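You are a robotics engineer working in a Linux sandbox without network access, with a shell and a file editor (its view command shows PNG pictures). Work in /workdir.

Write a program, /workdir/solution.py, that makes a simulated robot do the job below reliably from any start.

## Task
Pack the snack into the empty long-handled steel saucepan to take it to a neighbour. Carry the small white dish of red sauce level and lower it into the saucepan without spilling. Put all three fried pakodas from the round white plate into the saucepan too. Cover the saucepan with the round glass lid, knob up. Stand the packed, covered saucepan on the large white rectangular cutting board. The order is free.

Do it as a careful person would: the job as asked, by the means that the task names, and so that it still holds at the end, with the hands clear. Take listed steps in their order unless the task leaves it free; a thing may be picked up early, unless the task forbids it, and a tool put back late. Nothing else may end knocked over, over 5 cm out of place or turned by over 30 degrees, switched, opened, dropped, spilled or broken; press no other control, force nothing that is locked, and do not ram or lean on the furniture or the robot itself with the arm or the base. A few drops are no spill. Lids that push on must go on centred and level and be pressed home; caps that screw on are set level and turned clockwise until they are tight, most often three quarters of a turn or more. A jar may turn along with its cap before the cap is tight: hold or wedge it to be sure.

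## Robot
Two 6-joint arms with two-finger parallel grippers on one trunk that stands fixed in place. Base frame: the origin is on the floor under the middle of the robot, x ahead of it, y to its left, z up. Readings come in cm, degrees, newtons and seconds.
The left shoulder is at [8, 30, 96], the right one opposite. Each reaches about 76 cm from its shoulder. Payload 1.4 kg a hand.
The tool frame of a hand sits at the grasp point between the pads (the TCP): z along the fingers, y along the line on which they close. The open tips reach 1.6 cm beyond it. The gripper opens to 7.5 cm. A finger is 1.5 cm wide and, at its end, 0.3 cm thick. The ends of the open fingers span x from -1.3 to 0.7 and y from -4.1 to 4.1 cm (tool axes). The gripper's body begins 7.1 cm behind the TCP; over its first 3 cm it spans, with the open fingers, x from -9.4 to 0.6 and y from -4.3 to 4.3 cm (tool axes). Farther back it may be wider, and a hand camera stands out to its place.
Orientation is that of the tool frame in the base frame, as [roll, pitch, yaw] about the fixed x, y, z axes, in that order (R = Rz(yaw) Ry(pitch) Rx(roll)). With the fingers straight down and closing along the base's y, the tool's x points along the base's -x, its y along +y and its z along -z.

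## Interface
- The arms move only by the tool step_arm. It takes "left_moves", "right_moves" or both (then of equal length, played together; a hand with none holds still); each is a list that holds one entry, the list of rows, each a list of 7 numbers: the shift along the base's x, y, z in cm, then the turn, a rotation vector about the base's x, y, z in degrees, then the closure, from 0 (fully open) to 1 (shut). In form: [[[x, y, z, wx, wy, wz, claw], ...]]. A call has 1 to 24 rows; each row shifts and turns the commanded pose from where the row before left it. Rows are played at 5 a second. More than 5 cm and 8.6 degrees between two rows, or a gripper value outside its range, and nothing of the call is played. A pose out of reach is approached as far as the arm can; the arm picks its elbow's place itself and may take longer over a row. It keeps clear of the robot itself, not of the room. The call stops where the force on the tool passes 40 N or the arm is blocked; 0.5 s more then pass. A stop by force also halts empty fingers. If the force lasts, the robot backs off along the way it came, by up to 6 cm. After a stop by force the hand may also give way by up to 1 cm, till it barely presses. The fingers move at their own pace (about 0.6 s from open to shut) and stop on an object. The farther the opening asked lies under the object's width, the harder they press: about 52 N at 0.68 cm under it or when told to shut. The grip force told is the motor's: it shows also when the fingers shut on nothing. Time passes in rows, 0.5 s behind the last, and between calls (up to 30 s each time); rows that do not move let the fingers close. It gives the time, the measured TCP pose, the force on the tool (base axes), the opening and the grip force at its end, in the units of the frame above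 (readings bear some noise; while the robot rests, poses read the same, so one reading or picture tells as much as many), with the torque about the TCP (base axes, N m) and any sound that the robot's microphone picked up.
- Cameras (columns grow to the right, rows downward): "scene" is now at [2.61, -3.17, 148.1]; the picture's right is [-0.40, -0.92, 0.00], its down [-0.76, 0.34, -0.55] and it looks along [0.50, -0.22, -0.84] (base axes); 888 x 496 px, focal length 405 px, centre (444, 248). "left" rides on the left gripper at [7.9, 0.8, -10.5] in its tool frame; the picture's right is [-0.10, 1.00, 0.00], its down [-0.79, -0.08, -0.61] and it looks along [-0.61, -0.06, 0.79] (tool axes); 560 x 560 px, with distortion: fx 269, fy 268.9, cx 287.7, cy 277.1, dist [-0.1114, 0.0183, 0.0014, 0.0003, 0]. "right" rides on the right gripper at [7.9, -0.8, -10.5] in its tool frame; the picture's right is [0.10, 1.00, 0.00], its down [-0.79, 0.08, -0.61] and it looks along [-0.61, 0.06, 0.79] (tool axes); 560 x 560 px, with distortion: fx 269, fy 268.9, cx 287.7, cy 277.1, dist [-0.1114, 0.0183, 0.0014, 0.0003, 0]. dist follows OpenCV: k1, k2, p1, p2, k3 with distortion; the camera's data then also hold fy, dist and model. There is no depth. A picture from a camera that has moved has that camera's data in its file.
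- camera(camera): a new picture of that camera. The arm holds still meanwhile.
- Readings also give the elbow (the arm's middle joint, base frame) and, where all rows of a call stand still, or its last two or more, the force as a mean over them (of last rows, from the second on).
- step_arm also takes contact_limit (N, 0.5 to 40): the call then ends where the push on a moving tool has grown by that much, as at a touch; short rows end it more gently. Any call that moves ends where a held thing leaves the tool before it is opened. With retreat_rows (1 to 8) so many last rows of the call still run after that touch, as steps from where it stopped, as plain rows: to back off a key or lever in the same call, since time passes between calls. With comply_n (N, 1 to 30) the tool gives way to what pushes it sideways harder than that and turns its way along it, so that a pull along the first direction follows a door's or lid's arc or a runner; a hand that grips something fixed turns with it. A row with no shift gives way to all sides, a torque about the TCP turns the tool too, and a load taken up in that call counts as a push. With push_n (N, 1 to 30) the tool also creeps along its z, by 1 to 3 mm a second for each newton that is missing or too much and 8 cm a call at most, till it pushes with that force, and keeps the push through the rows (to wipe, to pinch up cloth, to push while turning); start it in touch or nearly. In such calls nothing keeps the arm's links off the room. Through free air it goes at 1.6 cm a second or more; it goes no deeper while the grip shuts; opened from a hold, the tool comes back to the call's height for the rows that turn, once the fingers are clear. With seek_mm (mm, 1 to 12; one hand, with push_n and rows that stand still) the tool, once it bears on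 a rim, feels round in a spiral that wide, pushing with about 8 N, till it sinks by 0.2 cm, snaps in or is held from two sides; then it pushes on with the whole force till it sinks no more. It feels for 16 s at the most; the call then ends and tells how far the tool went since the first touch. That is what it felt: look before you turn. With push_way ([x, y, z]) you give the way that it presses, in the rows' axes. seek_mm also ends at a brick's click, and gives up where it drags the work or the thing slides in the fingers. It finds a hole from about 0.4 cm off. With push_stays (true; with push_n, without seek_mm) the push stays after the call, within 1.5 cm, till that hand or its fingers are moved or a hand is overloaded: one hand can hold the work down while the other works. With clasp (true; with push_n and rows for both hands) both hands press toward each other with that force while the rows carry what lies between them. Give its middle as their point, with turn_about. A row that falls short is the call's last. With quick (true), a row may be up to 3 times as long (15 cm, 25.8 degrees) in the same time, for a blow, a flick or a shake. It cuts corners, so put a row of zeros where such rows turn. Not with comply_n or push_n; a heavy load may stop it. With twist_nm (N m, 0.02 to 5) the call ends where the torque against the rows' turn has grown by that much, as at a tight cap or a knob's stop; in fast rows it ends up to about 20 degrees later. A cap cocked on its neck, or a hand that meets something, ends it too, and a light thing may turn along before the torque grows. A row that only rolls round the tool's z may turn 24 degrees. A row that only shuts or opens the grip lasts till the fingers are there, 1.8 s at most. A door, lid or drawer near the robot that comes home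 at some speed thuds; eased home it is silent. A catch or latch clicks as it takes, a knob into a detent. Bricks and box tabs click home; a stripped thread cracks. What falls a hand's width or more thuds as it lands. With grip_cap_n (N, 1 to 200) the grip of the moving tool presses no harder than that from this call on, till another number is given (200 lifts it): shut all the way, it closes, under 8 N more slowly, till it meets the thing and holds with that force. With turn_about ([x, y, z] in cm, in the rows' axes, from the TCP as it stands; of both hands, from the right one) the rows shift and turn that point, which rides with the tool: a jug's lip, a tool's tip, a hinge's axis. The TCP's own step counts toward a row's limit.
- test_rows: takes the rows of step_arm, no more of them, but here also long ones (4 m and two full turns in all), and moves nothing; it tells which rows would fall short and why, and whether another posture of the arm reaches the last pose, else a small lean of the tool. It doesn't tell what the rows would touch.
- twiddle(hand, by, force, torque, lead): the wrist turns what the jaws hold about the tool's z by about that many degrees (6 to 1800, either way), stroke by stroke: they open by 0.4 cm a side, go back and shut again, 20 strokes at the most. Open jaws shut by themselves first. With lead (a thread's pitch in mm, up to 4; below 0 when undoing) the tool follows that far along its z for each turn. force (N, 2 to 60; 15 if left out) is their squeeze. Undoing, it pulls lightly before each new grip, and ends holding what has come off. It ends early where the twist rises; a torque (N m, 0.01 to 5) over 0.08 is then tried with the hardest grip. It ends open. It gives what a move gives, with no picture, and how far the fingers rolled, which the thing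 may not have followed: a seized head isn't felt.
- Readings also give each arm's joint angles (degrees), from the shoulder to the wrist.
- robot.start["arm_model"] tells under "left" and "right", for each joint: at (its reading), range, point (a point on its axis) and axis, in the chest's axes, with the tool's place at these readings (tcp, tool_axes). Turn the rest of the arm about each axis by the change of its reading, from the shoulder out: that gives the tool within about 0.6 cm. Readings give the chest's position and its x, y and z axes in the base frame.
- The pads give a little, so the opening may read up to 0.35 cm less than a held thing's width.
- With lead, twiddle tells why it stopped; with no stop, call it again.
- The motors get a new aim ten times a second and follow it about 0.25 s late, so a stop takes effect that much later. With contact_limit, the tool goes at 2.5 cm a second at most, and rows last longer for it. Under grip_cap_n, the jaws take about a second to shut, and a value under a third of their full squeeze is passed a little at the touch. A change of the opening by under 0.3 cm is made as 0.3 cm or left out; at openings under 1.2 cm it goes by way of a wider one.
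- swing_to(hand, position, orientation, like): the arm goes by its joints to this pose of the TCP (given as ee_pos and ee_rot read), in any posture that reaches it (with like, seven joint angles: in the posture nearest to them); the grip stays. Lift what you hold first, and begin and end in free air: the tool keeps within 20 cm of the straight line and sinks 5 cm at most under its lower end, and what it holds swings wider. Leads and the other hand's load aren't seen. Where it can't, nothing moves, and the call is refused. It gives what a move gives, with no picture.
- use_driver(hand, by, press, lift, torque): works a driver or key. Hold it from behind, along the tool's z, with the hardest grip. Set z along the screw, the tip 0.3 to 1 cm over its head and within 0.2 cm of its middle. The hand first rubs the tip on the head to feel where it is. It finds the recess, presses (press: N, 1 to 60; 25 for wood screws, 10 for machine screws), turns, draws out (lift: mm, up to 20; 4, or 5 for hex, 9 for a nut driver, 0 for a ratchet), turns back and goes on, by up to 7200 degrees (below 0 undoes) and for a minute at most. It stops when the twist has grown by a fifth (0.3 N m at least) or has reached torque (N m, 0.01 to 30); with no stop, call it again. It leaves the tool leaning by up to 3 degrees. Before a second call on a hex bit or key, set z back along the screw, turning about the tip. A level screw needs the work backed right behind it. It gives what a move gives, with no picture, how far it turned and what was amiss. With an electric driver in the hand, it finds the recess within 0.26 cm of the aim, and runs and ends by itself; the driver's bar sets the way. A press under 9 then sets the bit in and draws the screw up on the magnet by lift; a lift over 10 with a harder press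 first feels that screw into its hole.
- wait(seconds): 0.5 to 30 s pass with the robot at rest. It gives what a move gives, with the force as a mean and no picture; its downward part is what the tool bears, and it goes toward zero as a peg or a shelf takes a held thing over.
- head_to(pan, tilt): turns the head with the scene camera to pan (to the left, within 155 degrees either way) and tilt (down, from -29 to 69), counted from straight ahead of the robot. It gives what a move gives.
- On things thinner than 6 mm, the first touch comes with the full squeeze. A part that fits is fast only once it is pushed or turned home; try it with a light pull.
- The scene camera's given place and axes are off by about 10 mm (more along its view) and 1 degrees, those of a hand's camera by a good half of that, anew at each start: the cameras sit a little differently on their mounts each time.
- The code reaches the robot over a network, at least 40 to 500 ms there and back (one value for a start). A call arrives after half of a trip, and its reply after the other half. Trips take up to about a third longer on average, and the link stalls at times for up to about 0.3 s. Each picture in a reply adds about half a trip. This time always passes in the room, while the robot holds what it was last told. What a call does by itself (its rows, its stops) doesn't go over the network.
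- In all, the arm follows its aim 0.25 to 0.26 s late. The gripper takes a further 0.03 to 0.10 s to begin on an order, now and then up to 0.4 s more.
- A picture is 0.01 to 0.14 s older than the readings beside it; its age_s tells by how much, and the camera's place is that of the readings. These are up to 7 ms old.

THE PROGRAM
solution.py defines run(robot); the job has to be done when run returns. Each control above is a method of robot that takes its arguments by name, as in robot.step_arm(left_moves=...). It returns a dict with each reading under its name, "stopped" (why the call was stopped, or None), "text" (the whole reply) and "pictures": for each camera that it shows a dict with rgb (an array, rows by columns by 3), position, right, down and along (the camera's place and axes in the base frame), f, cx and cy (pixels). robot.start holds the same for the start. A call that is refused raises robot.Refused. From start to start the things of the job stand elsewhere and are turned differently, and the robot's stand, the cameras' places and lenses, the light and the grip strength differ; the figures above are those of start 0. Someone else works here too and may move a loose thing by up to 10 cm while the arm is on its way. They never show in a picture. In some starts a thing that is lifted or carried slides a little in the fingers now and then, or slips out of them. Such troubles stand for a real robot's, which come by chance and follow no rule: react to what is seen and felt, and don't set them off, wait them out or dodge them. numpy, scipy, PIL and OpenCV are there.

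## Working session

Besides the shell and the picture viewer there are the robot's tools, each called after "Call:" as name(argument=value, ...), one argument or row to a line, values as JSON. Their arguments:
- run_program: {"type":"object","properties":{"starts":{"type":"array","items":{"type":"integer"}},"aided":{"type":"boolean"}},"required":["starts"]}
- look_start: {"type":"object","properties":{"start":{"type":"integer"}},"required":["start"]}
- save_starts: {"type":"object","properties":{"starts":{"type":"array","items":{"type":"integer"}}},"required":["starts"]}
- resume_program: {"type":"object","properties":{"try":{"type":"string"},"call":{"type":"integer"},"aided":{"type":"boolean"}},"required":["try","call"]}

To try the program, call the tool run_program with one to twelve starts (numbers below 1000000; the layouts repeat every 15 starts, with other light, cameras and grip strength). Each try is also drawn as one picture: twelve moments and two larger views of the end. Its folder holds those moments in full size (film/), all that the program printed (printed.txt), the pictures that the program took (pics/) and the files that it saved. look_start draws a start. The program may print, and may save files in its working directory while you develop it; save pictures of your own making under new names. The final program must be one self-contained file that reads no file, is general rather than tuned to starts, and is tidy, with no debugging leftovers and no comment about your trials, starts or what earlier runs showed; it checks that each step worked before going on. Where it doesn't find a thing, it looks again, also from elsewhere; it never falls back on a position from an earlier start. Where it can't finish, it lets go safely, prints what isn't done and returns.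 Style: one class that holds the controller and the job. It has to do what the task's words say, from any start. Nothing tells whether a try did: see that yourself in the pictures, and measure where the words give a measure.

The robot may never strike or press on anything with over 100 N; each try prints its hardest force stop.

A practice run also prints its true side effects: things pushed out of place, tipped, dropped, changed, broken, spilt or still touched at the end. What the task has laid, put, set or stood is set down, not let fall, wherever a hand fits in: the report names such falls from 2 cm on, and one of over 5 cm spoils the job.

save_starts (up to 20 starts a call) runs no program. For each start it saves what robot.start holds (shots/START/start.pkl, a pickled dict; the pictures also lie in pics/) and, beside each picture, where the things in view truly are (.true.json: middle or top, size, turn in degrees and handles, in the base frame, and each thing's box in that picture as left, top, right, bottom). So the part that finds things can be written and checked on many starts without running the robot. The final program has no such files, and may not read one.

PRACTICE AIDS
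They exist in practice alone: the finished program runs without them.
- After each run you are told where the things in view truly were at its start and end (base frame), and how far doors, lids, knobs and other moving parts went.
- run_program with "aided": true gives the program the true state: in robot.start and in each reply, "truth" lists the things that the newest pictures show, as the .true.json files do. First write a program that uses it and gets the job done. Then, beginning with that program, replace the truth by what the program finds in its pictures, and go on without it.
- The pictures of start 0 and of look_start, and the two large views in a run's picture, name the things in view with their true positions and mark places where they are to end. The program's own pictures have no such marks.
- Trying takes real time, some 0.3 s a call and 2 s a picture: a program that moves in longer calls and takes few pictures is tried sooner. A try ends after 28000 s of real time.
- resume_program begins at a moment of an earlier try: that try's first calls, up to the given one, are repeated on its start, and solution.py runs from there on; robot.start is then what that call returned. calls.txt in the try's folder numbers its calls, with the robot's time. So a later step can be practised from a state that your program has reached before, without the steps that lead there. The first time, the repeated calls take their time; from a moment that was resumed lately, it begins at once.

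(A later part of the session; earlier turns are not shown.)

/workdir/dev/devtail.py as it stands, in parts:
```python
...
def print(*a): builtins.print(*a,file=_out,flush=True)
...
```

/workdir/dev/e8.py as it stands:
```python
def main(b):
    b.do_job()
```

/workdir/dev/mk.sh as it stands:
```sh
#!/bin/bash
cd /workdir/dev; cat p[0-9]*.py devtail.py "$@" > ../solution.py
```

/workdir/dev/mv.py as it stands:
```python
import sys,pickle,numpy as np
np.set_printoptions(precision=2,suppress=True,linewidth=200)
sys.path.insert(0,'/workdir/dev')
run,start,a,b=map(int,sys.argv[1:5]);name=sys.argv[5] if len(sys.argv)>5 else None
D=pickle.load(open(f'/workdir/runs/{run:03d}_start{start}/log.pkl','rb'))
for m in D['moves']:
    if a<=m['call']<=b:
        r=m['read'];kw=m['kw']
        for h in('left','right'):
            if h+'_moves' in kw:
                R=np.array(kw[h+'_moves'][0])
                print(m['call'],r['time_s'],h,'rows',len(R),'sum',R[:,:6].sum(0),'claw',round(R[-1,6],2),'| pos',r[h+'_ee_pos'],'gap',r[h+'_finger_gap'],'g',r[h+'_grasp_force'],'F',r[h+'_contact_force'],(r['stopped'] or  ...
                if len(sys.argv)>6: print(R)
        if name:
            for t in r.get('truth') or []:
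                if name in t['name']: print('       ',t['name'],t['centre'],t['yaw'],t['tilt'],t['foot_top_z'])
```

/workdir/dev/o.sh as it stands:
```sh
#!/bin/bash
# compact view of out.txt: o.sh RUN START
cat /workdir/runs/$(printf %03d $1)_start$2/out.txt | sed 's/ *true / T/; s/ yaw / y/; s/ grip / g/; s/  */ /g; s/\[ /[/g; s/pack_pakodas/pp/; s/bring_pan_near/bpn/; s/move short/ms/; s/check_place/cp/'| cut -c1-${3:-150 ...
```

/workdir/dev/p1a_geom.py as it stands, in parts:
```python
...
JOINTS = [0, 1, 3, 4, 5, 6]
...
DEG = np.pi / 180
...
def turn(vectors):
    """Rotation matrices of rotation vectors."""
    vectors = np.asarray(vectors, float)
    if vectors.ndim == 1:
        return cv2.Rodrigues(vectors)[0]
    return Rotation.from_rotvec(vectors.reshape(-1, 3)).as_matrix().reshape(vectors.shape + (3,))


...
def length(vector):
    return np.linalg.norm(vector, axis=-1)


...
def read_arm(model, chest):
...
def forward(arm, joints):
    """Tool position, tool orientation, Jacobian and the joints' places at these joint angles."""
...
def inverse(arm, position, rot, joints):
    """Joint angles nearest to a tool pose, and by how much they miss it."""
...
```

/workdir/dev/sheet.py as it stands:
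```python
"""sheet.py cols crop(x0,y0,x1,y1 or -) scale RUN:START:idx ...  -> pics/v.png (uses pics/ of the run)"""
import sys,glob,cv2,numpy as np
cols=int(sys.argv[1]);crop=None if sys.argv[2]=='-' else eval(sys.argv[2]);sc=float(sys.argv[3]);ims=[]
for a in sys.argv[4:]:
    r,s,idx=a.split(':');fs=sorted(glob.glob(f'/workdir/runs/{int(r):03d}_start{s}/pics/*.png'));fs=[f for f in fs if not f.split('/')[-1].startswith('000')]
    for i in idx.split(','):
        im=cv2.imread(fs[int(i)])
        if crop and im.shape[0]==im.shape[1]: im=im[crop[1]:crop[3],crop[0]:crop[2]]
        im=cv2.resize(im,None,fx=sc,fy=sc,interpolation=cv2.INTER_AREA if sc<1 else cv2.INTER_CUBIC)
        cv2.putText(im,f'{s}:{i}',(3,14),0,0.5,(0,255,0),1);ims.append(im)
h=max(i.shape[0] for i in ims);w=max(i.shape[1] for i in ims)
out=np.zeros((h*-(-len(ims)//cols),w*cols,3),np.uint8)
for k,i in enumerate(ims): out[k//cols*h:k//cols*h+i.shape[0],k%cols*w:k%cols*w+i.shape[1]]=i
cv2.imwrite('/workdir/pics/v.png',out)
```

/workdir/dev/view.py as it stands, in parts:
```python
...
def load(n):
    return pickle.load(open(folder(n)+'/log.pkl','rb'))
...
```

```bash
cd /workdir/dev; cat > t_j.py <<'E'
import sys,pickle,numpy as np
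np.set_printoptions(precision=2,suppress=True,linewidth=200)
run,start,a,b=map(int,sys.argv[1:5]);h=sys.argv[5]
D=pickle.load(open(f'/workdir/runs/{run:03d}_start{start}/log.pkl','rb'))
for m in D['moves']:
    if a<=m['call']<=b:
        r=m['read'];kw=m['kw']
        R=np.array(kw[h+'_moves'][0]) if h+'_moves' in kw else np.zeros((1,7))
        t=[t for t in r.get('truth') or [] if t['name']=='saucepan']
        print(m['call'],R[:,:6].sum(0),np.array(r[h+'_joint angles'])[[0,1,3,4,5,6]],r[h+'_ee_pos'],r[h+'_contact_force'],r[h+'_moment'],*( (t[0]['tilt'],t[0]['foot_top_z']) if t else ()),'S' if r['stopped'] else '')
E
python3 t_j.py 21 26 239 253 right; python3 t_j.py 21 26 295 313 right; python3 - <<'E'
import pickle
D=pickle.load(open('/workdir/runs/021_start26/log.pkl','rb'))
for m in D['moves']:
    if m['call']==244: print(m['read']['text'])
print(D['start']['arm_model']['right']['range'])
E
```

```text
239 [-0.35  0.17 -5.54  0.34 -0.26 -0.42] [ 51.1  19.  102.3   3.3  86.1  -9.4] [38.35, 10.72, 96.17] [-0.2, -0.4, 2.3] [-0.06, 0.03, 0.03] 0 [87.0, 96.7] 
240 [0. 0. 0. 0. 0. 0.] [ 51.   19.  102.6   2.8  85.9  -7.9] [38.31, 10.74, 96.05] [0.5, -1.1, 4.5] [0.13, 0.63, 0.16] 1 [86.9, 97.4] 
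242 [ 0.1  -0.14  4.08 -0.89 -1.03  0.66] [50.9 18.8 97.7 13.1 85.  -8.2] [37.39, 10.0, 96.73] [0.1, -0.6, -5.4] [0.65, 0.26, 0.01] 4 [86.9, 98.1] 
243 [ 1.02  0.6   3.4   3.09 -4.58 -0.27] [51.  18.8 96.9 14.7 85.2 -8.8] [37.3, 9.85, 96.94] [-0.4, -1.3, -10.7] [0.62, 0.45, -0.02] 5 [86.8, 98.4] 
244 [ 1.11  0.75  3.19  3.87 -4.59 -0.56] [51.1 19.3 95.9 16.9 84.  -6.8] [36.63, 9.92, 96.6] [-0.4, -1.0, -2.2] [0.23, 0.31, -0.1] 2 [86.4, 97.6] S
245 [ 1.78  0.68  3.53  3.92 -7.52 -0.29] [51.1 19.3 97.1 15.4 84.  -7.9] [36.68, 9.9, 96.15] [-0.9, -0.9, -1.2] [-0.16, -0.17, -0.09] 1 [86.8, 96.9] S
246 [ 1.73  0.7   3.98  4.2  -6.64 -1.08] [51.  19.3 96.  16.4 84.8 -7.2] [37.01, 9.83, 96.61] [1.6, 4.9, -3.2] [0.11, 0.34, -0.1] 1 [86.5, 97.2] 
247 [ 1.4   0.77  3.52  4.13 -6.68  0.22] [51.  19.3 97.1 14.9 83.7 -8.2] [36.79, 10.03, 96.28] [-2.3, -0.1, -0.7] [-0.23, 0.1, 0.03] 1 [86.7, 97.1] S
248 [ 1.62  0.57  3.85  3.84 -6.28 -1.34] [51.  19.2 96.9 14.9 84.4 -8.3] [37.06, 9.93, 96.51] [-1.9, -0.8, -7.8] [0.28, 0.37, 0.16] 1 [86.6, 97.1] 
249 [ 1.35  0.67  3.62  3.9  -5.68 -0.83] [51.2 19.6 96.6 15.7 84.3 -8. ] [36.77, 9.96, 96.15] [-0.8, 0.9, -0.9] [-0.19, -0.03, -0.03] 1 [86.8, 96.9] S
250 [ 1.64  0.64  3.98  4.4  -6.45 -0.86] [51.1 19.4 96.5 15.5 84.9 -8.2] [37.1, 9.91, 96.39] [-2.6, -0.1, -4.7] [0.11, 0.37, -0.04] 1 [86.8, 97.0] 
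251 [ 1.32  0.7  -0.22  4.39 -5.8  -0.46] [ 50.7  18.4 101.5   4.5  87.   -8.4] [38.7, 10.33, 96.86] [0.8, 3.6, 0.1] [-0.36, 0.75, -0.11] 6 [86.7, 98.9] 
252 [-1.31 -0.69 -3.35 -4.39  5.8   0.46] [ 50.8  18.4 101.9   4.1  86.8  -8.2] [38.55, 10.41, 96.65] [-2.9, -2.7, -0.9] [-0.26, 0.44, -0.05] 6 [86.7, 98.9] 
253 [0. 0. 0. 0. 0. 0.] [ 50.8  18.4 101.9   3.   86.8  -8.9] [38.81, 10.65, 97.02] [-2.5, -1.2, -0.8] [-0.06, 0.16, 0.0] 0 [87.0, 96.7] 
295 [0. 0. 0. 0. 0. 0.] [53.2 25.9 93.3  4.9 95.4  0.3] [40.34, 13.3, 95.97] [2.6, 1.7, 0.2] [0.36, 0.44, 0.06] 1 [86.9, 97.6] 
297 [ 0.11 -0.25  3.96 -1.27 -0.95  0.41] [53.1 25.8 88.  16.2 94.   0.2] [39.29, 12.37, 96.57] [0.1, -3.3, -8.7] [0.69, 0.25, 0.03] 6 [86.8, 98.6] 
298 [ 1.16  0.68  3.36  2.97 -5.14 -0.54] [53.2 26.1 86.7 19.1 92.6  1.5] [38.48, 12.46, 96.44] [-0.3, -2.1, -4.4] [0.43, 0.23, -0.04] 5 [86.5, 98.3] S
299 [ 1.97  0.59  3.49  3.26 -7.68 -1.01] [53.2 26.  87.4 17.4 93.3  0. ] [38.94, 12.46, 96.4] [0.8, 0.0, -4.2] [0.49, 0.66, 0.08] 4 [86.9, 98.0] 
300 [ 1.51  0.59  3.53  3.57 -5.87 -1.34] [53.1 26.  86.3 14.4 95.3 -1.3] [40.42, 13.08, 98.17] [-2.8, -2.3, -8.5] [0.64, 0.62, 0.11] 2 [89.0, 100.2] 
303 [ 17.68 -17.05   2.96   0.44  -1.44 -21.11] [28.6 33.  70.4 21.1 93.4 -3.3] [58.27, -2.86, 101.07] [-8.0, -4.2, -10.3] [0.81, 0.27, 0.0] 3 [91.8, 103.6] 
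304 [  9.48  -9.14   0.25   0.23  -0.77 -11.32] [17.9 52.2 39.  33.3 93.5 -3.6] [68.01, -11.34, 100.44] [-13.6, -4.8, -11.0] [0.81, 0.16, 0.12] 2 [90.4, 101.5] 
305 [-0.44 -1.77  0.95  0.17 -0.26 -0.04] [16.3 51.8 42.5 36.5 91.2 -1.7] [66.52, -12.75, 97.42] [-4.7, -0.5, -4.4] [0.33, -0.07, -0.02] 3 [87.7, 98.7] S
306 [ 1.05 -0.36  3.97 -0.73 -7.05  0.88] [16.1 51.5 44.  33.8 91.  -3.2] [67.08, -12.88, 97.44] [4.4, 1.5, -5.2] [0.68, 0.0, -0.04] 1 [88.1, 98.2] 
307 [ 0.49 -0.23  3.95 -0.07 -5.34 -0.02] [16.  50.5 40.9 34.7 90.8 -4.2] [67.54, -12.9, 100.53] [17.9, 4.4, -1.3] [0.74, 0.33, 0.03] 2 [90.8, 101.5] 
310 [ 0.   -0.22 -3.16 -0.39 -2.03 -0.85] [16.1 45.7 57.2 21.3 91.8 -4.6] [67.27, -13.27, 97.69] [9.3, 3.7, -1.1] [0.56, 0.63, 0.0] 4 [87.8, 99.7] 
311 [-0.53  0.44 -4.78  0.5   7.37  0.85] [16.1 46.  57.2 21.5 91.7 -4.5] [67.19, -13.18, 97.27] [-7.9, -2.8, -3.2] [0.38, 0.42, 0.01] 4 [87.8, 99.7] 
312 [-0.   -0.   -0.42 -0.   -0.   -0.  ] [16.1 46.1 57.  21.6 91.7 -4.5] [67.23, -13.19, 97.26] [2.0, 0.0, 1.6] [0.17, 0.84, 0.02] 4 [87.8, 99.7] 
313 [0. 0. 0. 0. 0. 0.] [16.1 46.1 57.  18.2 92.8 -6. ] [68.29, -13.34, 98.35] [-0.5, 0.2, -0.5] [0.08, 0.14, 0.01] 0 [88.1, 97.8] 
time_s: 487.5
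left_ee_pos: [19.83, 54.07, 105.68]
left_ee_rot: [-180.0, 29.4, -121.9]
left_contact_force: [0.2, -0.1, 0.0]
left_moment: [0.02, -0.01, -0.03]
left_finger_gap: 1.65
left_grasp_force: 0.1
left_joint angles: [-60.5, -14.0, 0.0, 101.3, 63.4, 88.8, -2.2]
left_elbow: [3.8, 26.19, 121.6]
right_ee_pos: [36.63, 9.92, 96.6]
right_ee_rot: [-178.4, 48.2, -118.7]
right_contact_force: [-0.4, -1.0, -2.2]
right_moment: [0.23, 0.31, -0.1]
right_finger_gap: 0.51
right_grasp_force: 51.4
right_joint angles: [51.1, 19.3, 0.0, 95.9, 16.9, 84.0, -6.8]
right_elbow: [12.71, -21.71, 120.88]
right joints allow a turn about the tool's z of: [130.0, -110.0]
chest position: [-0.0, 0.02, 96.0]
chest axes: [[1.0, 0.0, 0.0], [0.0, 1.0, 0.0], [0.0, 0.0, 1.0]]
head pan, tilt: [-8.1, 52.0]
stops so far: 2
stopped in row 7 (right hand): the arm was blocked; the commanded pose is now the measured one
[[-148.0, 173.0], [-88.0, 118.0], [0.0, 0.0], [2.0, 175.0], [-88.0, 88.0], [2.0, 178.0], [-118.0, 118.0]]
```

```bash
cd /workdir/dev; ./o.sh 21 30 170 | sed -n '/take pan right/,$p' | tail -62 | head -40; grep -c "blocked" ../runs/02[01]_start*/out.txt ../runs/019_start*/out.txt | grep -v ":0"
```

```text
 pic 52 [206 400.5s] right stand_on_board/take/look_at
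 seen pan T[45.54 -1.06 91.9 ] y-157.0 tilt 0 [87.0, 96.7] err [-0.98 0.22]
[209 407.0s] ms 0.37 rot 0.4 right [41.51 6.83 99.47] gap 3.95 g0.1 F [2.3, 2.3, -0.1]
 pic 53 [210 407.0s] right stand_on_board/take/cp
 seen pan T[45.54 -1.06 91.9 ] y-157.0 tilt 0 [87.0, 96.7] err [-0.87 0.16]
[212 411.4s] ms 0.20 rot 0.0 right [41.5 6.87 94.16] gap 3.95 g0.1 F [-2.2, -3.4, 0.7]
[213 413.1s] gap (0, 60) right [41.46 6.98 94.11] gap 0.8 g52.2 F [-2.88, -4.13, 0.15]
 pic 54 [214 413.1s] right stand_on_board/take/lift
[218 421.1s] ms 1.12 rot 1.7 right [41.34 7.55 97.31] gap 0.53 g52.1 F [2.6, 1.7, -7.3]
 pan T[46.83 0.6 91.9 ] y-143.0 tilt 4 [85.6, 98.2] 
 pic 55 [219 421.1s] right stand_on_board/take/lift
 pic 56 [220 421.1s] scene stand_on_board/take/lift
== set_down pan ('board',)
[223 432.0s] ms 0.38 rot 2.5 right [61.84 -24.34 98.67] gap 0.53 g52.0 F [8.9, -0.4, -1.5]
 pan T[70.24 -27.9 93. ] y-110.0 tilt 6 [85.9, 100.0] 
 pic 57 [224 432.0s] right stand_on_board/set_down/cp
 NOT SEEN board T[75. -26.4 87.5] y-97.0 tilt 0 [87.0, 88.1] err [-3.53 1.69]
 pic 58 [225 432.0s] scene stand_on_board/set_down/cp
 seen board T[75. -26.4 87.5] y-97.0 tilt 0 [87.0, 88.1] err [-0.5 0.41]
[227 437.5s] ms 0.52 rot 1.6 right [63.93 -27.2 98.56] gap 0.53 g52.0 F [-0.4, 0.5, -6.2]
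 pan T[71.35 -32.01 93. ] y-120.0 tilt 5 [86.5, 99.5] 
 pic 59 [228 437.5s] right stand_on_board/set_down/cp
 seen board T[75. -26.4 87.5] y-97.0 tilt 0 [87.0, 88.1] err [-0.5 0.41]
[230 443.3s] landed 2.56 [0.26 -0.09 2.56] right [64.36 -27.26 97.6 ] gap 0.53 g51.8 F [-5.8, 1.0, -1.3]
 pan T[72.2 -31.97 92.9 ] y-118.0 tilt 5 [86.4, 99.5] 
[231 445.3s] gap (3.13,) right [64.41 -27.21 97.66] gap 3.11 g0.1 F [3.01, -0.43, 0.99]
 let go pan T[72.6 -31.67 93. ] y-118.0 tilt 0 [88.1, 97.8] err [-2.34 -1.37]
 pic 60 [234 450.2s] right stand_on_board/look_at
 NOT SEEN pan T[72.6 -31.67 93. ] y-118.0 tilt 0 [88.1, 97.8] err [-2.34 -1.37]
 pic 61 [236 453.7s] right stand_on_board/look_at
 seen pan T[72.6 -31.67 93. ] y-118.0 tilt 0 [88.1, 97.8] err [-0.71 0.44]
 pic 62 [238 457.6s] right cover
 seen pan T[72.6 -31.67 93. ] y-118.0 tilt 0 [88.1, 97.8] err [-0.52 0.54]
== take lid right
 pic 63 [240 461.2s] right cover/take/look_at
 seen lid T[45.6 -46.4 89.9] y-20.0 tilt 0 [87.0, 92.8] err [-0.81 -0. ]
[242 465.1s] ms 0.17 rot 0.4 right [44.75 -46.06 95.62] gap 7.03 g0.1 F [0.4, -1.0, 1.6]
 pic 64 [243 465.1s] scene cover/take/cp
 seen lid T[45.6 -46.4 89.9] y-20.0 tilt 0 [87.0, 92.8] err [-0.56 0.17]
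[244 467.7s] ms 0.03 rot 0.3 right [44.77 -46.02 92.43] gap 7.03 g0.0 F [0.3, -0.8, 1.9]
../runs/021_start26/out.txt:11grep: ../runs/019_start*/out.txt: No such file or directory
```

```bash
cd /workdir/dev; python3 mv.py 21 30 212 231 saucepan | grep -v "saucepan lid" | cut -c1-200; grep -i -E "slid|slip|moved" ../runs/021_start30/*.txt | head
```

```text
212 411.4 right rows 4 sum [ 0.07 -0.03 -1.19 -0.93  0.87 -0.03] claw 0.47 | pos [42.3, 7.4, 94.2] gap 3.95 g 0.1 F [-2.2, -3.4, 0.7] 
        saucepan [37.9, -4.3, 91.9] -157.0 0 [87.0, 96.7]
213 413.1 right rows 3 sum [0. 0. 0. 0. 0. 0.] claw 1.0 | pos [42.26, 7.51, 94.16] gap 0.8 g 52.2 F [-3.2, -4.2, 0.0] 
        saucepan [38.0, -4.1, 92.1] -156.0 2 [86.7, 97.5]
215 415.9 right rows 8 sum [ 0.16 -0.08  4.04 -0.85 -0.53  0.54] claw 1.0 | pos [42.0, 6.77, 96.19] gap 0.53 g 51.8 F [0.5, 0.3, -0.6] 
        saucepan [40.0, -6.1, 91.9] -143.0 1 [86.8, 97.1]
216 417.6 right rows 5 sum [ 0.42  0.66  2.01  3.02 -2.3  -0.22] claw 1.0 | pos [42.01, 6.82, 96.32] gap 0.53 g 52.1 F [3.1, 1.3, -2.8] 
        saucepan [40.0, -6.0, 91.9] -143.0 1 [86.8, 97.0]
217 419.4 right rows 5 sum [ 0.41  0.61  1.88  2.59 -2.5  -0.44] claw 1.0 | pos [42.03, 7.05, 96.53] gap 0.53 g 52.0 F [0.9, -0.7, -6.8] 
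        saucepan [39.9, -5.7, 91.9] -143.0 1 [86.6, 97.1]
218 421.1 right rows 5 sum [ 0.39  0.38  1.67  1.73 -2.26 -0.05] claw 1.0 | pos [42.15, 8.1, 97.36] gap 0.53 g 52.1 F [2.6, 1.7, -7.3] 
        saucepan [40.2, -4.4, 91.9] -143.0 4 [85.6, 98.2]
221 427.8 right rows 24 sum [ 16.16 -25.73   1.42  -1.75  -3.02  24.41] claw 1.0 | pos [57.6, -16.73, 100.45] gap 0.53 g 52.4 F [-7.2, -0.4, -8.1] 
        saucepan [59.6, -27.7, 93.3] -122.0 13 [84.3, 102.2]
222 430.1 right rows 8 sum [ 4.42 -7.04  0.39 -0.48 -0.83  6.68] claw 1.0 | pos [62.42, -23.72, 100.77] gap 0.53 g 51.8 F [-9.0, 2.8, -8.7] 
        saucepan [65.5, -34.1, 93.2] -117.0 15 [83.7, 102.8]
223 432.0 right rows 6 sum [ 0.31 -0.94 -1.61 -9.11 -5.77  3.44] claw 1.0 | pos [62.77, -24.76, 98.77] gap 0.53 g 52.0 F [8.9, -0.4, -1.5] 
        saucepan [67.4, -35.7, 93.0] -110.0 6 [85.9, 100.0]
226 435.9 right rows 6 sum [ 2.22 -2.86  0.39 -1.16 -0.54 -9.9 ] claw 1.0 | pos [64.13, -27.03, 98.52] gap 0.53 g 52.0 F [-10.3, 2.2, -9.4] 
        saucepan [66.9, -38.5, 93.1] -118.0 4 [86.7, 99.4]
227 437.5 right rows 4 sum [ 0.86 -0.59  0.64  0.54 -1.87 -1.22] claw 1.0 | pos [64.82, -27.65, 98.66] gap 0.53 g 52.0 F [-0.4, 0.5, -6.2] 
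        saucepan [67.2, -39.2, 93.0] -120.0 5 [86.5, 99.5]
229 440.8 right rows 8 sum [ 0.14  0.03 -3.5   0.08 -1.43  0.7 ] claw 1.0 | pos [65.84, -27.84, 98.03] gap 0.53 g 52.5 F [6.3, -0.3, 1.7] 
        saucepan [68.8, -39.4, 93.0] -119.0 7 [85.7, 100.3]
230 443.3 right rows 9 sum [-2.84  0.56 -3.83  2.09 13.89 -1.54] claw 1.0 | pos [65.23, -27.71, 97.74] gap 0.53 g 51.8 F [-5.8, 1.0, -1.3] 
        saucepan [68.3, -39.3, 92.9] -118.0 5 [86.4, 99.5]
231 445.3 right rows 3 sum [0. 0. 0. 0. 0. 0.] claw 0.58 | pos [65.28, -27.66, 97.8] gap 3.11 g 0.1 F [2.7, -0.2, 1.1] 
        saucepan [68.7, -39.0, 93.0] -118.0 0 [88.1, 97.8]
../runs/021_start30/out.txt:Setback: the pakoda slipped out of the fingers
```

```bash
cd /workdir; python3 dev/sheet.py 3 - 0.8 21:30:54,55,57 21:29:47,48,50; ./dev/o.sh 21 29 | grep -E "pic (4[4-9]|5[0-2]) "
```

```text
 pic 44 [155 280.9s] left pack_dish/take/lift
 pic 45 [159 291.0s] left pack_dish/set_down/cp
 pic 46 [167 305.5s] left pack_dish/look_into_pan
 pic 47 [170 317.3s] right stand_on_board/take/look_at
 pic 48 [173 323.4s] right stand_on_board/take/cp
 pic 49 [177 328.8s] right stand_on_board/take/lift
 pic 50 [181 335.1s] right stand_on_board/take/lift
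 pic 51 [182 335.1s] scene stand_on_board/take/lift
 pic 52 [186 345.1s] right stand_on_board/set_down/cp
```

View /workdir/pics/v.png

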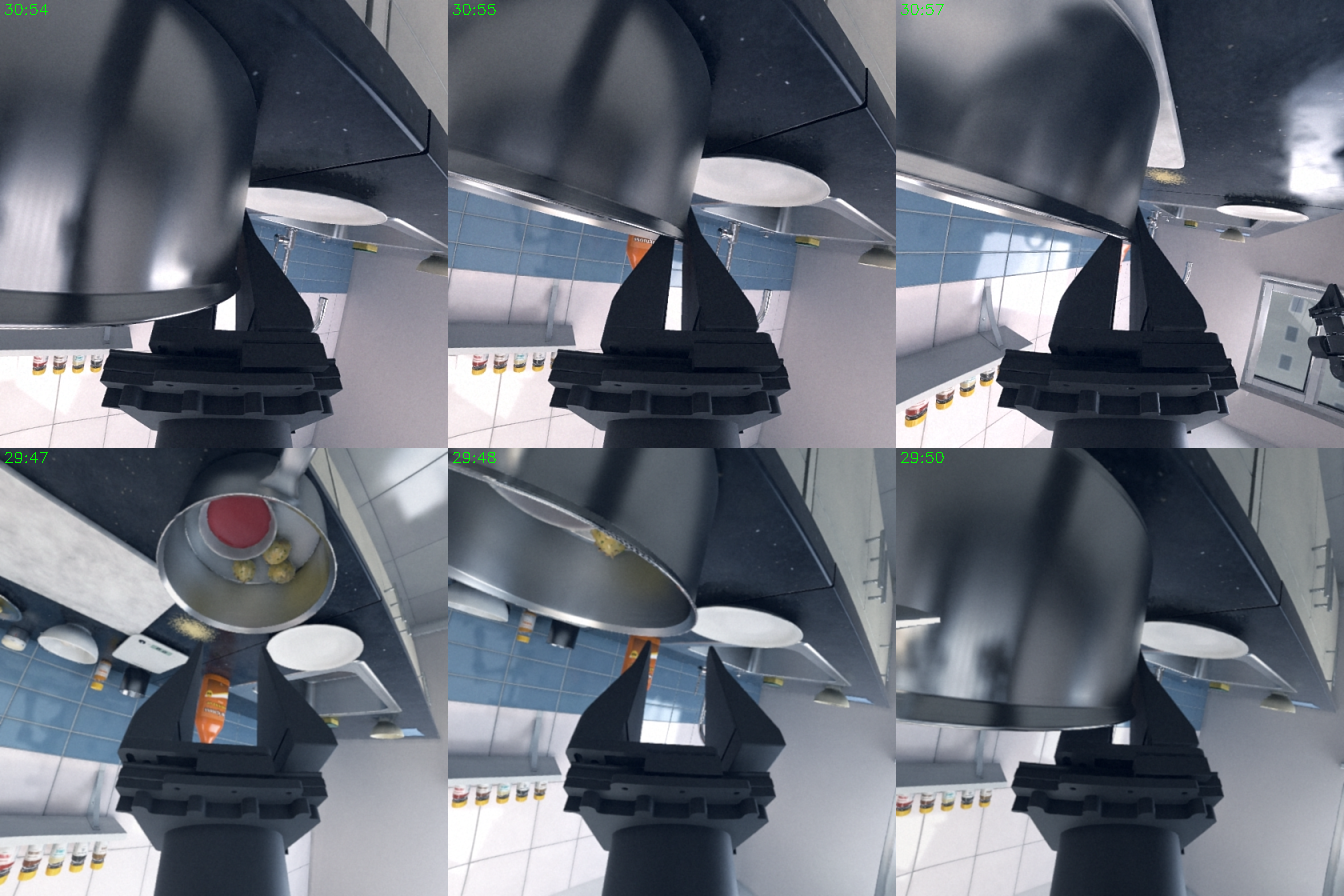

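```bash
cd /workdir; ls runs | sed 's/_start.*//' | uniq -c | tr '\n' ' '; cd dev; cat > t_sl.py <<'E'
import sys,pickle,glob,numpy as np
np.set_printoptions(precision=2,suppress=True,linewidth=200)
from scipy.spatial.transform import Rotation as Ro
NAMES={'pan':'saucepan','dish':'dip dish','lid':'saucepan lid'}
name=sys.argv[1]
for d in sorted(glob.glob('/workdir/runs/0[12]*_start*')):
    try: D=pickle.load(open(d+'/log.pkl','rb'))
    except Exception: continue
    L=D['log']
    for i,e in enumerate(L):
        h=e.get('extra',{}).get('held')
        if not h or h.name!=name or not e['tag'].endswith('lift') or e['cam']=='scene': continue
        p=L[i-1].get('extra',{}).get('held')
        if p and L[i-1]['tag'].endswith('lift'): continue
        out=[]
        for f in L[i:i+8]:
            g=f['extra'].get('held')
            if not g or g.name!=name: break
            if f['cam']=='scene': continue
            t=[t for t in f['truth'] or [] if t['name']==NAMES[name]]
            if not t: out.append('?');continue
            t=t[0];r=f['read'];out.append((t['centre'][2]-r[h.hand+'_ee_pos'][2],t['tilt'],r[h.hand+'_finger_gap'],t['centre'][2]))
        if out[0]=='?': continue
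        print(d[14:],i,e['tag'][:10],'gap',out[0][2],' | '.join('?' if o=='?' else f'{o[0]-out[0][0]:.1f} t{o[1]} g{o[2]} z{o[3]-out[0][3]:.1f}' for o in out[1:]))
E
python3 t_sl.py pan
```

```text
      1 002       1 003       6 004       4 005       1 006       1 007       1 008       1 009       1 010       3 011       8 012      12 013      12 014       1 015       1 016       1 017       1 018       1 019       1 020      12 021       6 022 014_start0 18 attempt/pa gap 0.79 -0.1 t2 g0.79 z3.9
014_start0 47 attempt/st gap 0.77 0.2 t3 g0.77 z3.5 | -0.3 t1 g0.77 z4.7
014_start16 18 attempt/pa gap 0.76 -0.0 t2 g0.76 z3.9
014_start16 55 attempt/st gap 0.79 -0.0 t3 g0.78 z3.8 | -0.5 t2 g0.78 z4.6
014_start18 18 attempt/pa gap 0.73 -0.3 t2 g0.74 z3.7
014_start18 51 attempt/st gap 0.77 0.1 t3 g0.77 z3.6 | -0.2 t2 g0.77 z4.7
014_start19 18 attempt/pa gap 0.63 -0.3 t2 g0.63 z3.5
014_start19 51 attempt/st gap 0.76 0.2 t3 g0.76 z4.1 | -0.2 t2 g0.76 z4.2
014_start2 42 attempt/st gap 0.78 0.0 t3 g0.78 z3.7 | -0.2 t4 g0.76 z1.3
014_start21 18 attempt/pa gap 0.66 -0.3 t2 g0.64 z3.4
014_start21 42 attempt/st gap 0.74 0.1 t3 g0.74 z3.7 | -0.2 t1 g0.74 z4.7
014_start22 18 attempt/pa gap 0.73 -0.4 t2 g0.73 z3.2
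014_start22 51 attempt/st gap 0.68 0.1 t4 g0.68 z3.4 | -0.8 t3 g0.62 z0.8
014_start24 18 attempt/pa gap 0.59 -0.1 t2 g0.59 z4.0
014_start24 47 attempt/st gap 0.74 -0.2 t2 g0.74 z4.2 | -0.5 t1 g0.74 z4.7
014_start25 18 attempt/pa gap 0.72 -0.5 t3 g0.72 z2.8
014_start25 51 attempt/st gap 0.8 0.5 t3 g0.8 z4.2 | 0.0 t2 g0.8 z5.2
014_start26 18 attempt/pa gap 0.78 -0.5 t3 g0.78 z3.2
014_start26 47 attempt/st gap 0.6 -0.9 t3 g0.54 z-0.2 | -1.1 t2 g0.51 z0.8
014_start28 18 attempt/pa gap 0.78 0.2 t3 g0.78 z3.7
014_start29 18 attempt/pa gap 0.67 -0.0 t1 g0.67 z3.8
021_start18 18 pack_pakod gap 0.75 0.1 t3 g0.74 z3.1
021_start18 47 stand_on_b gap 0.78 0.0 t2 g0.78 z3.6 | -0.4 t1 g0.78 z4.2
021_start26 18 pack_pakod gap 0.78 -0.6 t4 g0.75 z2.2
021_start26 59 stand_on_b gap 0.6 
021_start26 63 stand_on_b gap 0.78 
021_start26 67 stand_on_b gap 0.78 0.2 t2 g0.75 z2.4 | -1.3 t1 g0.75 z3.3
021_start28 18 pack_pakod gap 0.76 -0.4 t3 g0.71 z3.5
021_start28 52 stand_on_b gap 0.78 0.1 t3 g0.78 z3.5 | -0.4 t1 g0.76 z4.0
021_start29 18 pack_pakod gap 0.69 -0.2 t1 g0.69 z3.7
021_start29 49 stand_on_b gap 0.78 0.1 t3 g0.78 z3.7 | -1.0 t3 g0.74 z3.8
021_start30 18 pack_pakod gap 0.77 0.1 t2 g0.77 z4.2
021_start30 54 stand_on_b gap 0.8 -3.4 t4 g0.53 z-0.2 | -3.7 t6 g0.53 z0.9 | -3.6 t5 g0.53 z0.9
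021_start31 18 pack_pakod gap 0.77 0.1 t3 g0.77 z3.2
021_start31 57 stand_on_b gap 0.77 0.0 t4 g0.77 z3.8 | -0.4 t2 g0.76 z4.5
021_start32 38 pack_dish/ gap 0.75 0.2 t3 g0.75 z3.1
021_start32 55 stand_on_b gap 0.82 0.1 t3 g0.81 z3.2 | -0.2 t0 g0.81 z3.9
021_start34 18 pack_pakod gap 0.65 -0.3 t2 g0.63 z3.6
021_start34 46 stand_on_b gap 0.73 0.2 t2 g0.73 z4.1 | -0.5 t1 g0.73 z3.5
021_start35 18 pack_pakod gap 0.61 -0.5 t2 g0.61 z3.3
021_start35 51 stand_on_b gap 0.8 0.0 t4 g0.77 z3.3 | -0.5 t1 g0.77 z4.5
021_start36 18 pack_pakod gap 0.64 -0.2 t2 g0.64 z3.5
021_start36 51 stand_on_b gap 0.74 0.1 t3 g0.74 z3.5 | -0.5 t1 g0.74 z3.9
021_start38 18 pack_pakod gap 0.62 -0.5 t3 g0.61 z3.1
021_start38 59 stand_on_b gap 0.79 0.2 t3 g0.79 z3.7 | -1.3 t2 g0.74 z3.6
021_start42 18 pack_pakod gap 0.78 -0.2 t2 g0.78 z4.1
021_start42 51 stand_on_b gap 0.78 0.0 t4 g0.78 z3.8 | -0.3 t1 g0.78 z3.9
```

```bash
cd /workdir/dev; ./mk.sh e8.py; cat > t_j2.py <<'E'
import sys,pickle,numpy as np
exec(open('p1a_geom.py').read())
np.set_printoptions(precision=1,suppress=True,linewidth=200)
run,start,a,b=map(int,sys.argv[1:5]);h=sys.argv[5]
D=pickle.load(open(f'/workdir/runs/{run:03d}_start{start}/log.pkl','rb'))
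S=D['start'];arm=read_arm(S['arm_model'][h],np.array(S['chest position']))
def rp(r): return np.array(r[h+'_ee_pos'],float),Rotation.from_euler('xyz',r[h+'_ee_rot'],degrees=True).as_matrix()
aim=rp(S)
for m in D['moves']:
    r=m['read'];kw=m['kw']
    if h+'_moves' in kw:
        for row in np.array(kw[h+'_moves'][0]): aim=aim[0]+row[:3],turn(row[3:6]*DEG)@aim[1]
    q=np.array(r[h+'_joint angles'])[JOINTS]*DEG
    if a<=m['call']<=b:
        q=inverse(arm,*rp(r),q)[0];qa=inverse(arm,*aim,q)[0]
        J=forward(arm,q)[2]
        tau=J.T@np.r_[np.array(r[h+'_contact_force'])/100,r[h+'_moment']]
        print(m['call'],'q',q/DEG,'aim-q',(qa-q)/DEG,'tau',tau,'dpos',aim[0]-rp(r)[0],'S' if r['stopped'] else '')
    if r['stopped']: aim=rp(r)
E
python3 t_j2.py 21 26 239 250 right; python3 t_j2.py 21 26 295 307 right; echo; python3 t_j2.py 21 26 41 49 right;echo; python3 t_j2.py 21 29 175 187 right
```

```text
239 q [ 51.1  19.  102.3   3.2  86.1  -9.4] aim-q [ 1.4  0.6  2.  -0.5  2.8 -1. ] tau [-0.  -1.1 -0.8 -0.3 -0.  -0. ] dpos [-0.7 -0.4 -1.8] 
240 q [ 51.   19.  102.7   2.7  86.   -7.9] aim-q [ 1.5  0.6  1.6  0.   2.9 -2.6] tau [-0.4 -2.  -1.4 -0.4 -0.3  0.3] dpos [-0.7 -0.4 -1.7] 
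242 q [50.9 18.8 97.7 13.2 85.  -8.3] aim-q [ 1.6 -1.7  0.2 -1.6  4.2 -3.6] tau [-0.2  2.3  1.9  0.6 -0.3  0.4] dpos [0.3 0.2 1.7] 
243 q [51.  18.7 96.9 14.7 85.1 -8.8] aim-q [ 1.5 -3.2 -1.  -4.7  5.3 -4.4] tau [-0.3  5.   4.4  1.7 -0.3  0.6] dpos [1.4 1.  4.9] 
244 q [51.1 19.2 96.1 16.8 84.  -6.8] aim-q [  1.4  -4.6  -1.7 -10.2   7.5  -7.3] tau [-0.2  1.1  1.1  0.5 -0.1  0.3] dpos [3.2 1.7 8.5] S
245 q [51.1 19.3 97.2 15.4 83.9 -8. ] aim-q [-0.1 -2.4 -1.3 -3.7  2.3 -1.4] tau [-0.   0.6  0.8  0.4  0.2 -0.1] dpos [1.7 0.7 4. ] S
246 q [51.  19.3 96.  16.4 84.8 -7.2] aim-q [-0.  -2.4 -0.2 -4.7  1.4 -2.2] tau [ 0.8  1.7  0.2 -0.3 -0.4  0.4] dpos [1.4 0.8 3.5] 
247 q [51.1 19.3 97.2 14.9 83.7 -8.2] aim-q [-0.2 -4.  -1.8 -8.3  3.5 -3.6] tau [ 0.9  0.6  0.9  0.6 -0.3  0. ] dpos [3.  1.3 7.4] S
248 q [51.  19.1 97.  14.9 84.4 -8.3] aim-q [-0.  -2.3 -1.1 -3.2  1.8 -1. ] tau [ 0.7  3.8  3.6  1.6 -0.5  0.3] dpos [1.3 0.7 3.6] 
249 q [51.2 19.5 96.8 15.6 84.3 -8. ] aim-q [-0.3 -4.1 -2.5 -7.3  3.6 -2.7] tau [ 0.6  0.6  0.4  0.2 -0.1 -0. ] dpos [3.  1.3 7.6] S
250 q [51.1 19.5 96.5 15.5 84.9 -8.2] aim-q [-0.1 -2.6 -0.6 -3.8  1.4 -1.2] tau [ 1.   2.4  2.4  1.2 -0.5  0.4] dpos [1.3 0.7 3.7] 
295 q [53.2 25.9 93.2  5.  95.4  0.3] aim-q [ 0.2 -0.4  0.6  1.6 -1.6 -0.3] tau [-0.5 -0.1 -0.8 -0.6 -0.2  0.4] dpos [-0.9 -0.2 -0.5] 
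297 q [53.  25.8 88.1 16.2 94.   0.2] aim-q [ 0.4 -2.  -1.1 -0.7  0.4 -1.7] tau [-1.1  4.1  3.7  1.4 -0.1  0.4] dpos [0.2 0.5 2.8] 
298 q [53.3 26.  86.9 19.  92.6  1.5] aim-q [ 0.3 -3.4 -1.8 -5.9  3.6 -4.6] tau [-0.6  2.   2.   0.8 -0.1  0.3] dpos [2.2 1.1 6.3] S
299 q [53.2 26.  87.5 17.4 93.3  0. ] aim-q [-0.  -1.9 -1.  -3.6  2.6 -1.2] tau [-0.3  2.2  1.6  0.6 -0.5  0.5] dpos [1.5 0.6 3.5] 
300 q [53.1 25.9 86.5 14.2 95.3 -1.3] aim-q [ 0.1 -3.  -1.5 -4.3  3.1 -1.5] tau [ 0.5  4.3  4.2  1.9 -0.8  0.7] dpos [1.5 0.6 5.3] 
303 q [28.6 33.  70.4 21.2 93.3 -3.3] aim-q [-0.5 -3.2 -1.1 -4.1  1.8 -1.8] tau [-0.   5.2  5.8  3.2 -0.5  0.7] dpos [ 1.4 -0.5  5.4] 
304 q [17.9 52.1 39.3 33.2 93.5 -3.6] aim-q [-0.7 -4.4  0.4 -5.1  2.  -1.4] tau [-0.3  6.2  6.2  4.3 -0.4  0.6] dpos [ 1.1 -1.2  6.2] 
305 q [16.3 51.7 42.7 36.4 91.3 -1.7] aim-q [-0.9 -7.4  1.  -9.4  2.7 -4. ] tau [ 0.5  2.5  2.3  1.4 -0.3  0.3] dpos [ 2.2 -1.6 10.2] S
306 q [16.2 51.5 44.  33.8 91.1 -3.2] aim-q [ 0.  -3.3  0.3 -2.2  1.  -1.2] tau [ 0.1  3.1  1.2 -0.2 -0.5  0.6] dpos [ 0.5 -0.2  3.9] 
307 q [16.  50.5 40.9 34.7 90.7 -4.3] aim-q [ 0.2 -4.5  2.  -4.6  2.2 -1.5] tau [-0.3  1.8 -1.6 -2.9 -0.5  0.6] dpos [ 0.5 -0.4  4.8] 

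41 q [27.9 28.2 84.7 19.5 75.1 -0.6] aim-q [-0.3 -0.8 -2.1 -2.2 -2.   1.4] tau [ 0.7  3.2  4.3  2.3  0.  -0.3] dpos [1.  1.  2.9] 
42 q [27.9 28.6 81.9 18.9 74.6 -0. ] aim-q [-0.2 -1.9 -2.1 -4.1 -3.   2.1] tau [ 0.4  3.4  3.   1.3  0.3 -0.3] dpos [1.  1.4 4.6] 
43 q [27.9 28.5 81.7 17.9 74.   0.5] aim-q [-0.1 -3.  -1.8 -4.9 -3.4  2.1] tau [-0.3  3.3  2.   0.5  0.6 -0.4] dpos [0.8 1.5 5.8] 
46 q [ 40.8  15.9  96.9  16.8 115.5  28.6] aim-q [ 0.  -3.6 -1.4 -5.7  0.2  1.8] tau [ 0.1  3.2  1.3  0.  -0.2 -0.2] dpos [1.3 1.2 5.8] 
47 q [ 39.6  15.1  98.   16.4 114.   34.6] aim-q [-0.5 -3.3 -1.6 -6.1 -0.4  2.1] tau [ 0.5  2.6  1.   0.  -0.2 -0.2] dpos [1.6 1.1 5.8] 
48 q [ 38.6  15.7 105.   10.2 111.9  33.9] aim-q [-0.4 -2.3 -1.2 -9.2 -0.3  2.8] tau [ 0.1  0.5  0.5  0.2  0.  -0.1] dpos [2.5 1.9 5.7] S
49 q [ 38.6  16.1 105.1   9.1 112.1  33.8] aim-q [ 0.1  1.3 -0.3 -2.4 -0.1  0.3] tau [-0.1 -0.2  1.4  1.3  0.2 -0.4] dpos [ 0.6  0.7 -0.2] 

175 q [ 50.8  19.9 103.1   8.2 105.9   2.7] aim-q [-0.1  0.8 -0.3  0.3  0.2 -0.1] tau [ 0.1 -0.6 -0.5 -0.2  0.   0. ] dpos [ 0.1 -0.  -0.5] 
176 q [ 50.7  20.1 103.    8.2 106.    3.8] aim-q [ 0.1  0.6 -0.2  0.2  0.1 -1.2] tau [-0.2 -0.9 -0.1  0.1 -0.1  0.3] dpos [ 0.  -0.  -0.4] 
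178 q [ 50.7  20.1  98.2  18.6 103.8   3.9] aim-q [ 0.2 -1.5 -2.2 -1.   2.1 -2.4] tau [-0.5  2.9  3.6  1.5 -0.2  0.4] dpos [1.3 0.5 3.1] 
179 q [ 50.8  20.   95.8  19.8 104.    3.1] aim-q [ 0.2 -2.9 -2.3 -3.7  3.9 -3. ] tau [ 0.2  3.8  3.2  0.9 -0.7  0.5] dpos [2.  0.6 5.2] 
180 q [ 50.9  18.9  95.8  17.7 105.8   2.5] aim-q [ 0.1 -3.1 -2.3 -4.4  3.9 -3.2] tau [-0.3  3.9  2.9  0.7 -0.6  0.5] dpos [2.  0.5 5.7] 
183 q [  5.   32.1  73.2  33.   54.4 -34.1] aim-q [-0.3 -1.6 -4.  -4.9 -1.1 -3.3] tau [ 1.5  5.2  5.8  3.2 -0.5  0.8] dpos [2.7 0.  5.5] 
184 q [ -1.3  46.   49.1  48.5  47.2 -42.2] aim-q [-0.2 -1.5 -4.7 -4.3 -1.6 -3.5] tau [ 2.5  6.2  6.8  4.5 -0.6  1. ] dpos [2.4 0.  5.5] 
185 q [ -1.1  47.3  46.2  53.3  48.3 -53.9] aim-q [ 0.1 -2.1 -3.7 -5.7 -0.6 -3.5] tau [-0.1  4.5  3.6  1.8  0.1  0.6] dpos [2.7 0.1 5.7] 
187 q [ -0.5  43.7  60.8  39.3  50.4 -53.7] aim-q [ 0.2 -2.6 -2.  -5.9  0.1 -2.8] tau [-0.8  3.   1.9  0.7  0.4  0.4] dpos [2.6 0.  5.2] 
```

```bash
cd /workdir/dev; cat > t_bl.py <<'E'
import sys,pickle,glob,re,numpy as np
exec(open('p1a_geom.py').read())
np.set_printoptions(precision=1,suppress=True,linewidth=200)
h='right'
top=[]
for d in sorted(glob.glob('/workdir/runs/0[12]*_start*')):
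    try: D=pickle.load(open(d+'/log.pkl','rb'))
    except Exception: continue
    if 'moves' not in D or 'arm_model' not in D['start']: continue
    def rp(r): return np.array(r[h+'_ee_pos'],float),Rotation.from_euler('xyz',r[h+'_ee_rot'],degrees=True).as_matrix()
    aim=rp(D['start']);last=aim;ok=True;best=0
    for m in D['moves']:
        r=m['read'];kw=m['kw'];l0=aim[0]-last[0]
        if h+'_moves' in kw:
            R=np.array(kw[h+'_moves'][0])
            for row in R: aim=aim[0]+row[:3],turn(row[3:6]*DEG)@aim[1]
            if r['stopped'] and 'blocked' in r['stopped']: print(d[14:],m['call'],r['stopped'][8:16],'of',len(R),'lag0',l0,'sum',R[:,:3].sum(0),'lag if still',round(length(aim[0]-last[0]),1),'moved',rp(r)[0]-last[0],'' if ok else 'after reset')
            elif ok and not r['stopped']: best=max(best,length(aim[0]-rp(r)[0]))
        last=rp(r)
        if r['stopped']: aim=rp(r);ok=False
    top.append((round(best,1),d[14:]))
print(sorted(top)[::-1])
E
python3 t_bl.py; sed -n 236,244p ../runs/021_start26/calls.txt
```

```text
014_start2 167 in row 4 of 4 lag0 [ 2.  -0.4  7.5] sum [ 0.3 -0.5 -0.3] lag if still 7.6 moved [-1.5 -0.2 -3.4] 
014_start22 203 in row 4 of 4 lag0 [ 2.1 -1.   8.8] sum [ 0.1 -0.   0.9] lag if still 10.0 moved [-1.5  0.6 -1.9] after reset
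014_start26 50 in row 8 of 8 lag0 [1.7 1.6 5.3] sum [ 0.2  0.1 -4. ] lag if still 2.9 moved [-0.5 -0.2 -4. ] 
014_start26 175 in row 7 of 7 lag0 [1.8 1.1 5.8] sum [1.  0.7 3.1] lag if still 9.5 moved [-0.9 -0.1 -0.2] after reset
014_start26 181 in row 4 of 4 lag0 [ 1.1 -1.3  5.4] sum [-0.  -0.1  1.5] lag if still 7.1 moved [-0.8  0.3 -2. ] after reset
021_start26 48 in row 8 of 8 lag0 [1.6 1.1 5.8] sum [ 0.4 -0.1 -3.9] lag if still 3.0 moved [-0.5 -0.9 -3.8] 
021_start26 244 in row 7 of 7 lag0 [1.4 1.  4.9] sum [1.1 0.8 3.2] lag if still 8.7 moved [-0.7  0.1 -0.3] after reset
021_start26 245 in row 8 of 8 lag0 [0. 0. 0.] sum [1.8 0.7 3.5] lag if still 4.0 moved [ 0.  -0.  -0.4] after reset
021_start26 247 in row 7 of 7 lag0 [1.4 0.8 3.5] sum [1.4 0.8 3.5] lag if still 7.7 moved [-0.2  0.2 -0.3] after reset
021_start26 249 in row 7 of 7 lag0 [1.3 0.7 3.6] sum [1.3 0.7 3.6] lag if still 7.8 moved [-0.3  0.  -0.4] after reset
021_start26 270 in row 7 of 7 lag0 [1.  1.1 4.5] sum [1.2 0.9 2.9] lag if still 7.9 moved [-0.4  0.6 -0.4] after reset
021_start26 271 in row 7 of 7 lag0 [0. 0. 0.] sum [1.7 0.3 3.3] lag if still 3.7 moved [-0.1 -0.3 -0.8] after reset
021_start26 273 in row 7 of 7 lag0 [1.3 0.5 3.7] sum [1.3 0.5 3.7] lag if still 7.9 moved [-0.2  0.1 -0.3] after reset
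021_start26 275 in row 7 of 7 lag0 [1.3 0.5 3.8] sum [1.3 0.5 3.8] lag if still 8.1 moved [-0.   0.1 -0.2] after reset
021_start26 298 in row 7 of 7 lag0 [0.2 0.5 2.8] sum [1.2 0.7 3.4] lag if still 6.4 moved [-0.8  0.1 -0.1] after reset
021_start26 305 in row 5 of 5 lag0 [ 1.1 -1.2  6.2] sum [-0.4 -1.8  0.9] lag if still 7.8 moved [-1.5 -1.4 -3. ] after reset
[(np.float64(10.6), '014_start18'), (np.float64(8.4), '014_start25'), (np.float64(8.4), '014_start24'), (np.float64(8.4), '014_start21'), (np.float64(8.2), '021_start32'), (np.float64(8.0), '014_start2'), (np.float64(7.6), '014_start0'), (np.float64(7.1), '021_start34'), (np.float64(7.0), '021_start18'), (np.float64(6.6), '014_start26'), (np.float64(6.2), '021_start26'), (np.float64(6.0), '021_start38'), (np.float64(5.7), '021_start35'), (np.float64(5.7), '014_start22'), (np.float64(5.4), '021_start28'), (np.float64(5.3), '014_start28'), (np.float64(5.2), '014_start19'), (np.float64(5.0), '011_start4'), (np.float64(4.9), '021_start36'), (np.float64(4.9), '021_start29'), (np.float64(4.9), '014_start29'), (np.float64(4.8), '011_start9'), (np.float64(4.7), '011_start0'), (np.float64(4.6), '021_start30'), (np.float64(4.5), '013_start0'), (np.float64(4.4), '021_start42'), (np.float64(4.4), '013_start5'), (np.float64(4.3), '021_start31'), (np.float64(4.2), '014_start16'), (np.float64(3.9), '013_start8'), (np.float64(3.9), '013_start14'), (np.float64(0.6), '013_start7'), (np.float64(0.6), '013_start2'), (np.float64(0.6), '013_start12'), (np.float64(0.6), '013_start1'), (np.float64(0.5), '022_start7'), (np.float64(0.5), '022_start4'), (np.float64(0.5), '022_start0'), (np.float64(0.5), '013_start9'), (np.float64(0.5), '013_start4'), (np.float64(0.5), '013_start3'), (np.float64(0.4), '022_start5'), (np.float64(0.4), '022_start12'),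 (np.float64(0.4), '013_start13'), (np.float64(0.3), '022_start1')]
236 473.3 s step_arm
237 474.5 s step_arm
238 474.8 s camera
239 477.6 s step_arm
240 479.7 s step_arm
241 480.0 s camera
242 482.6 s step_arm
243 484.8 s step_arm
244 487.5 s step_arm
```

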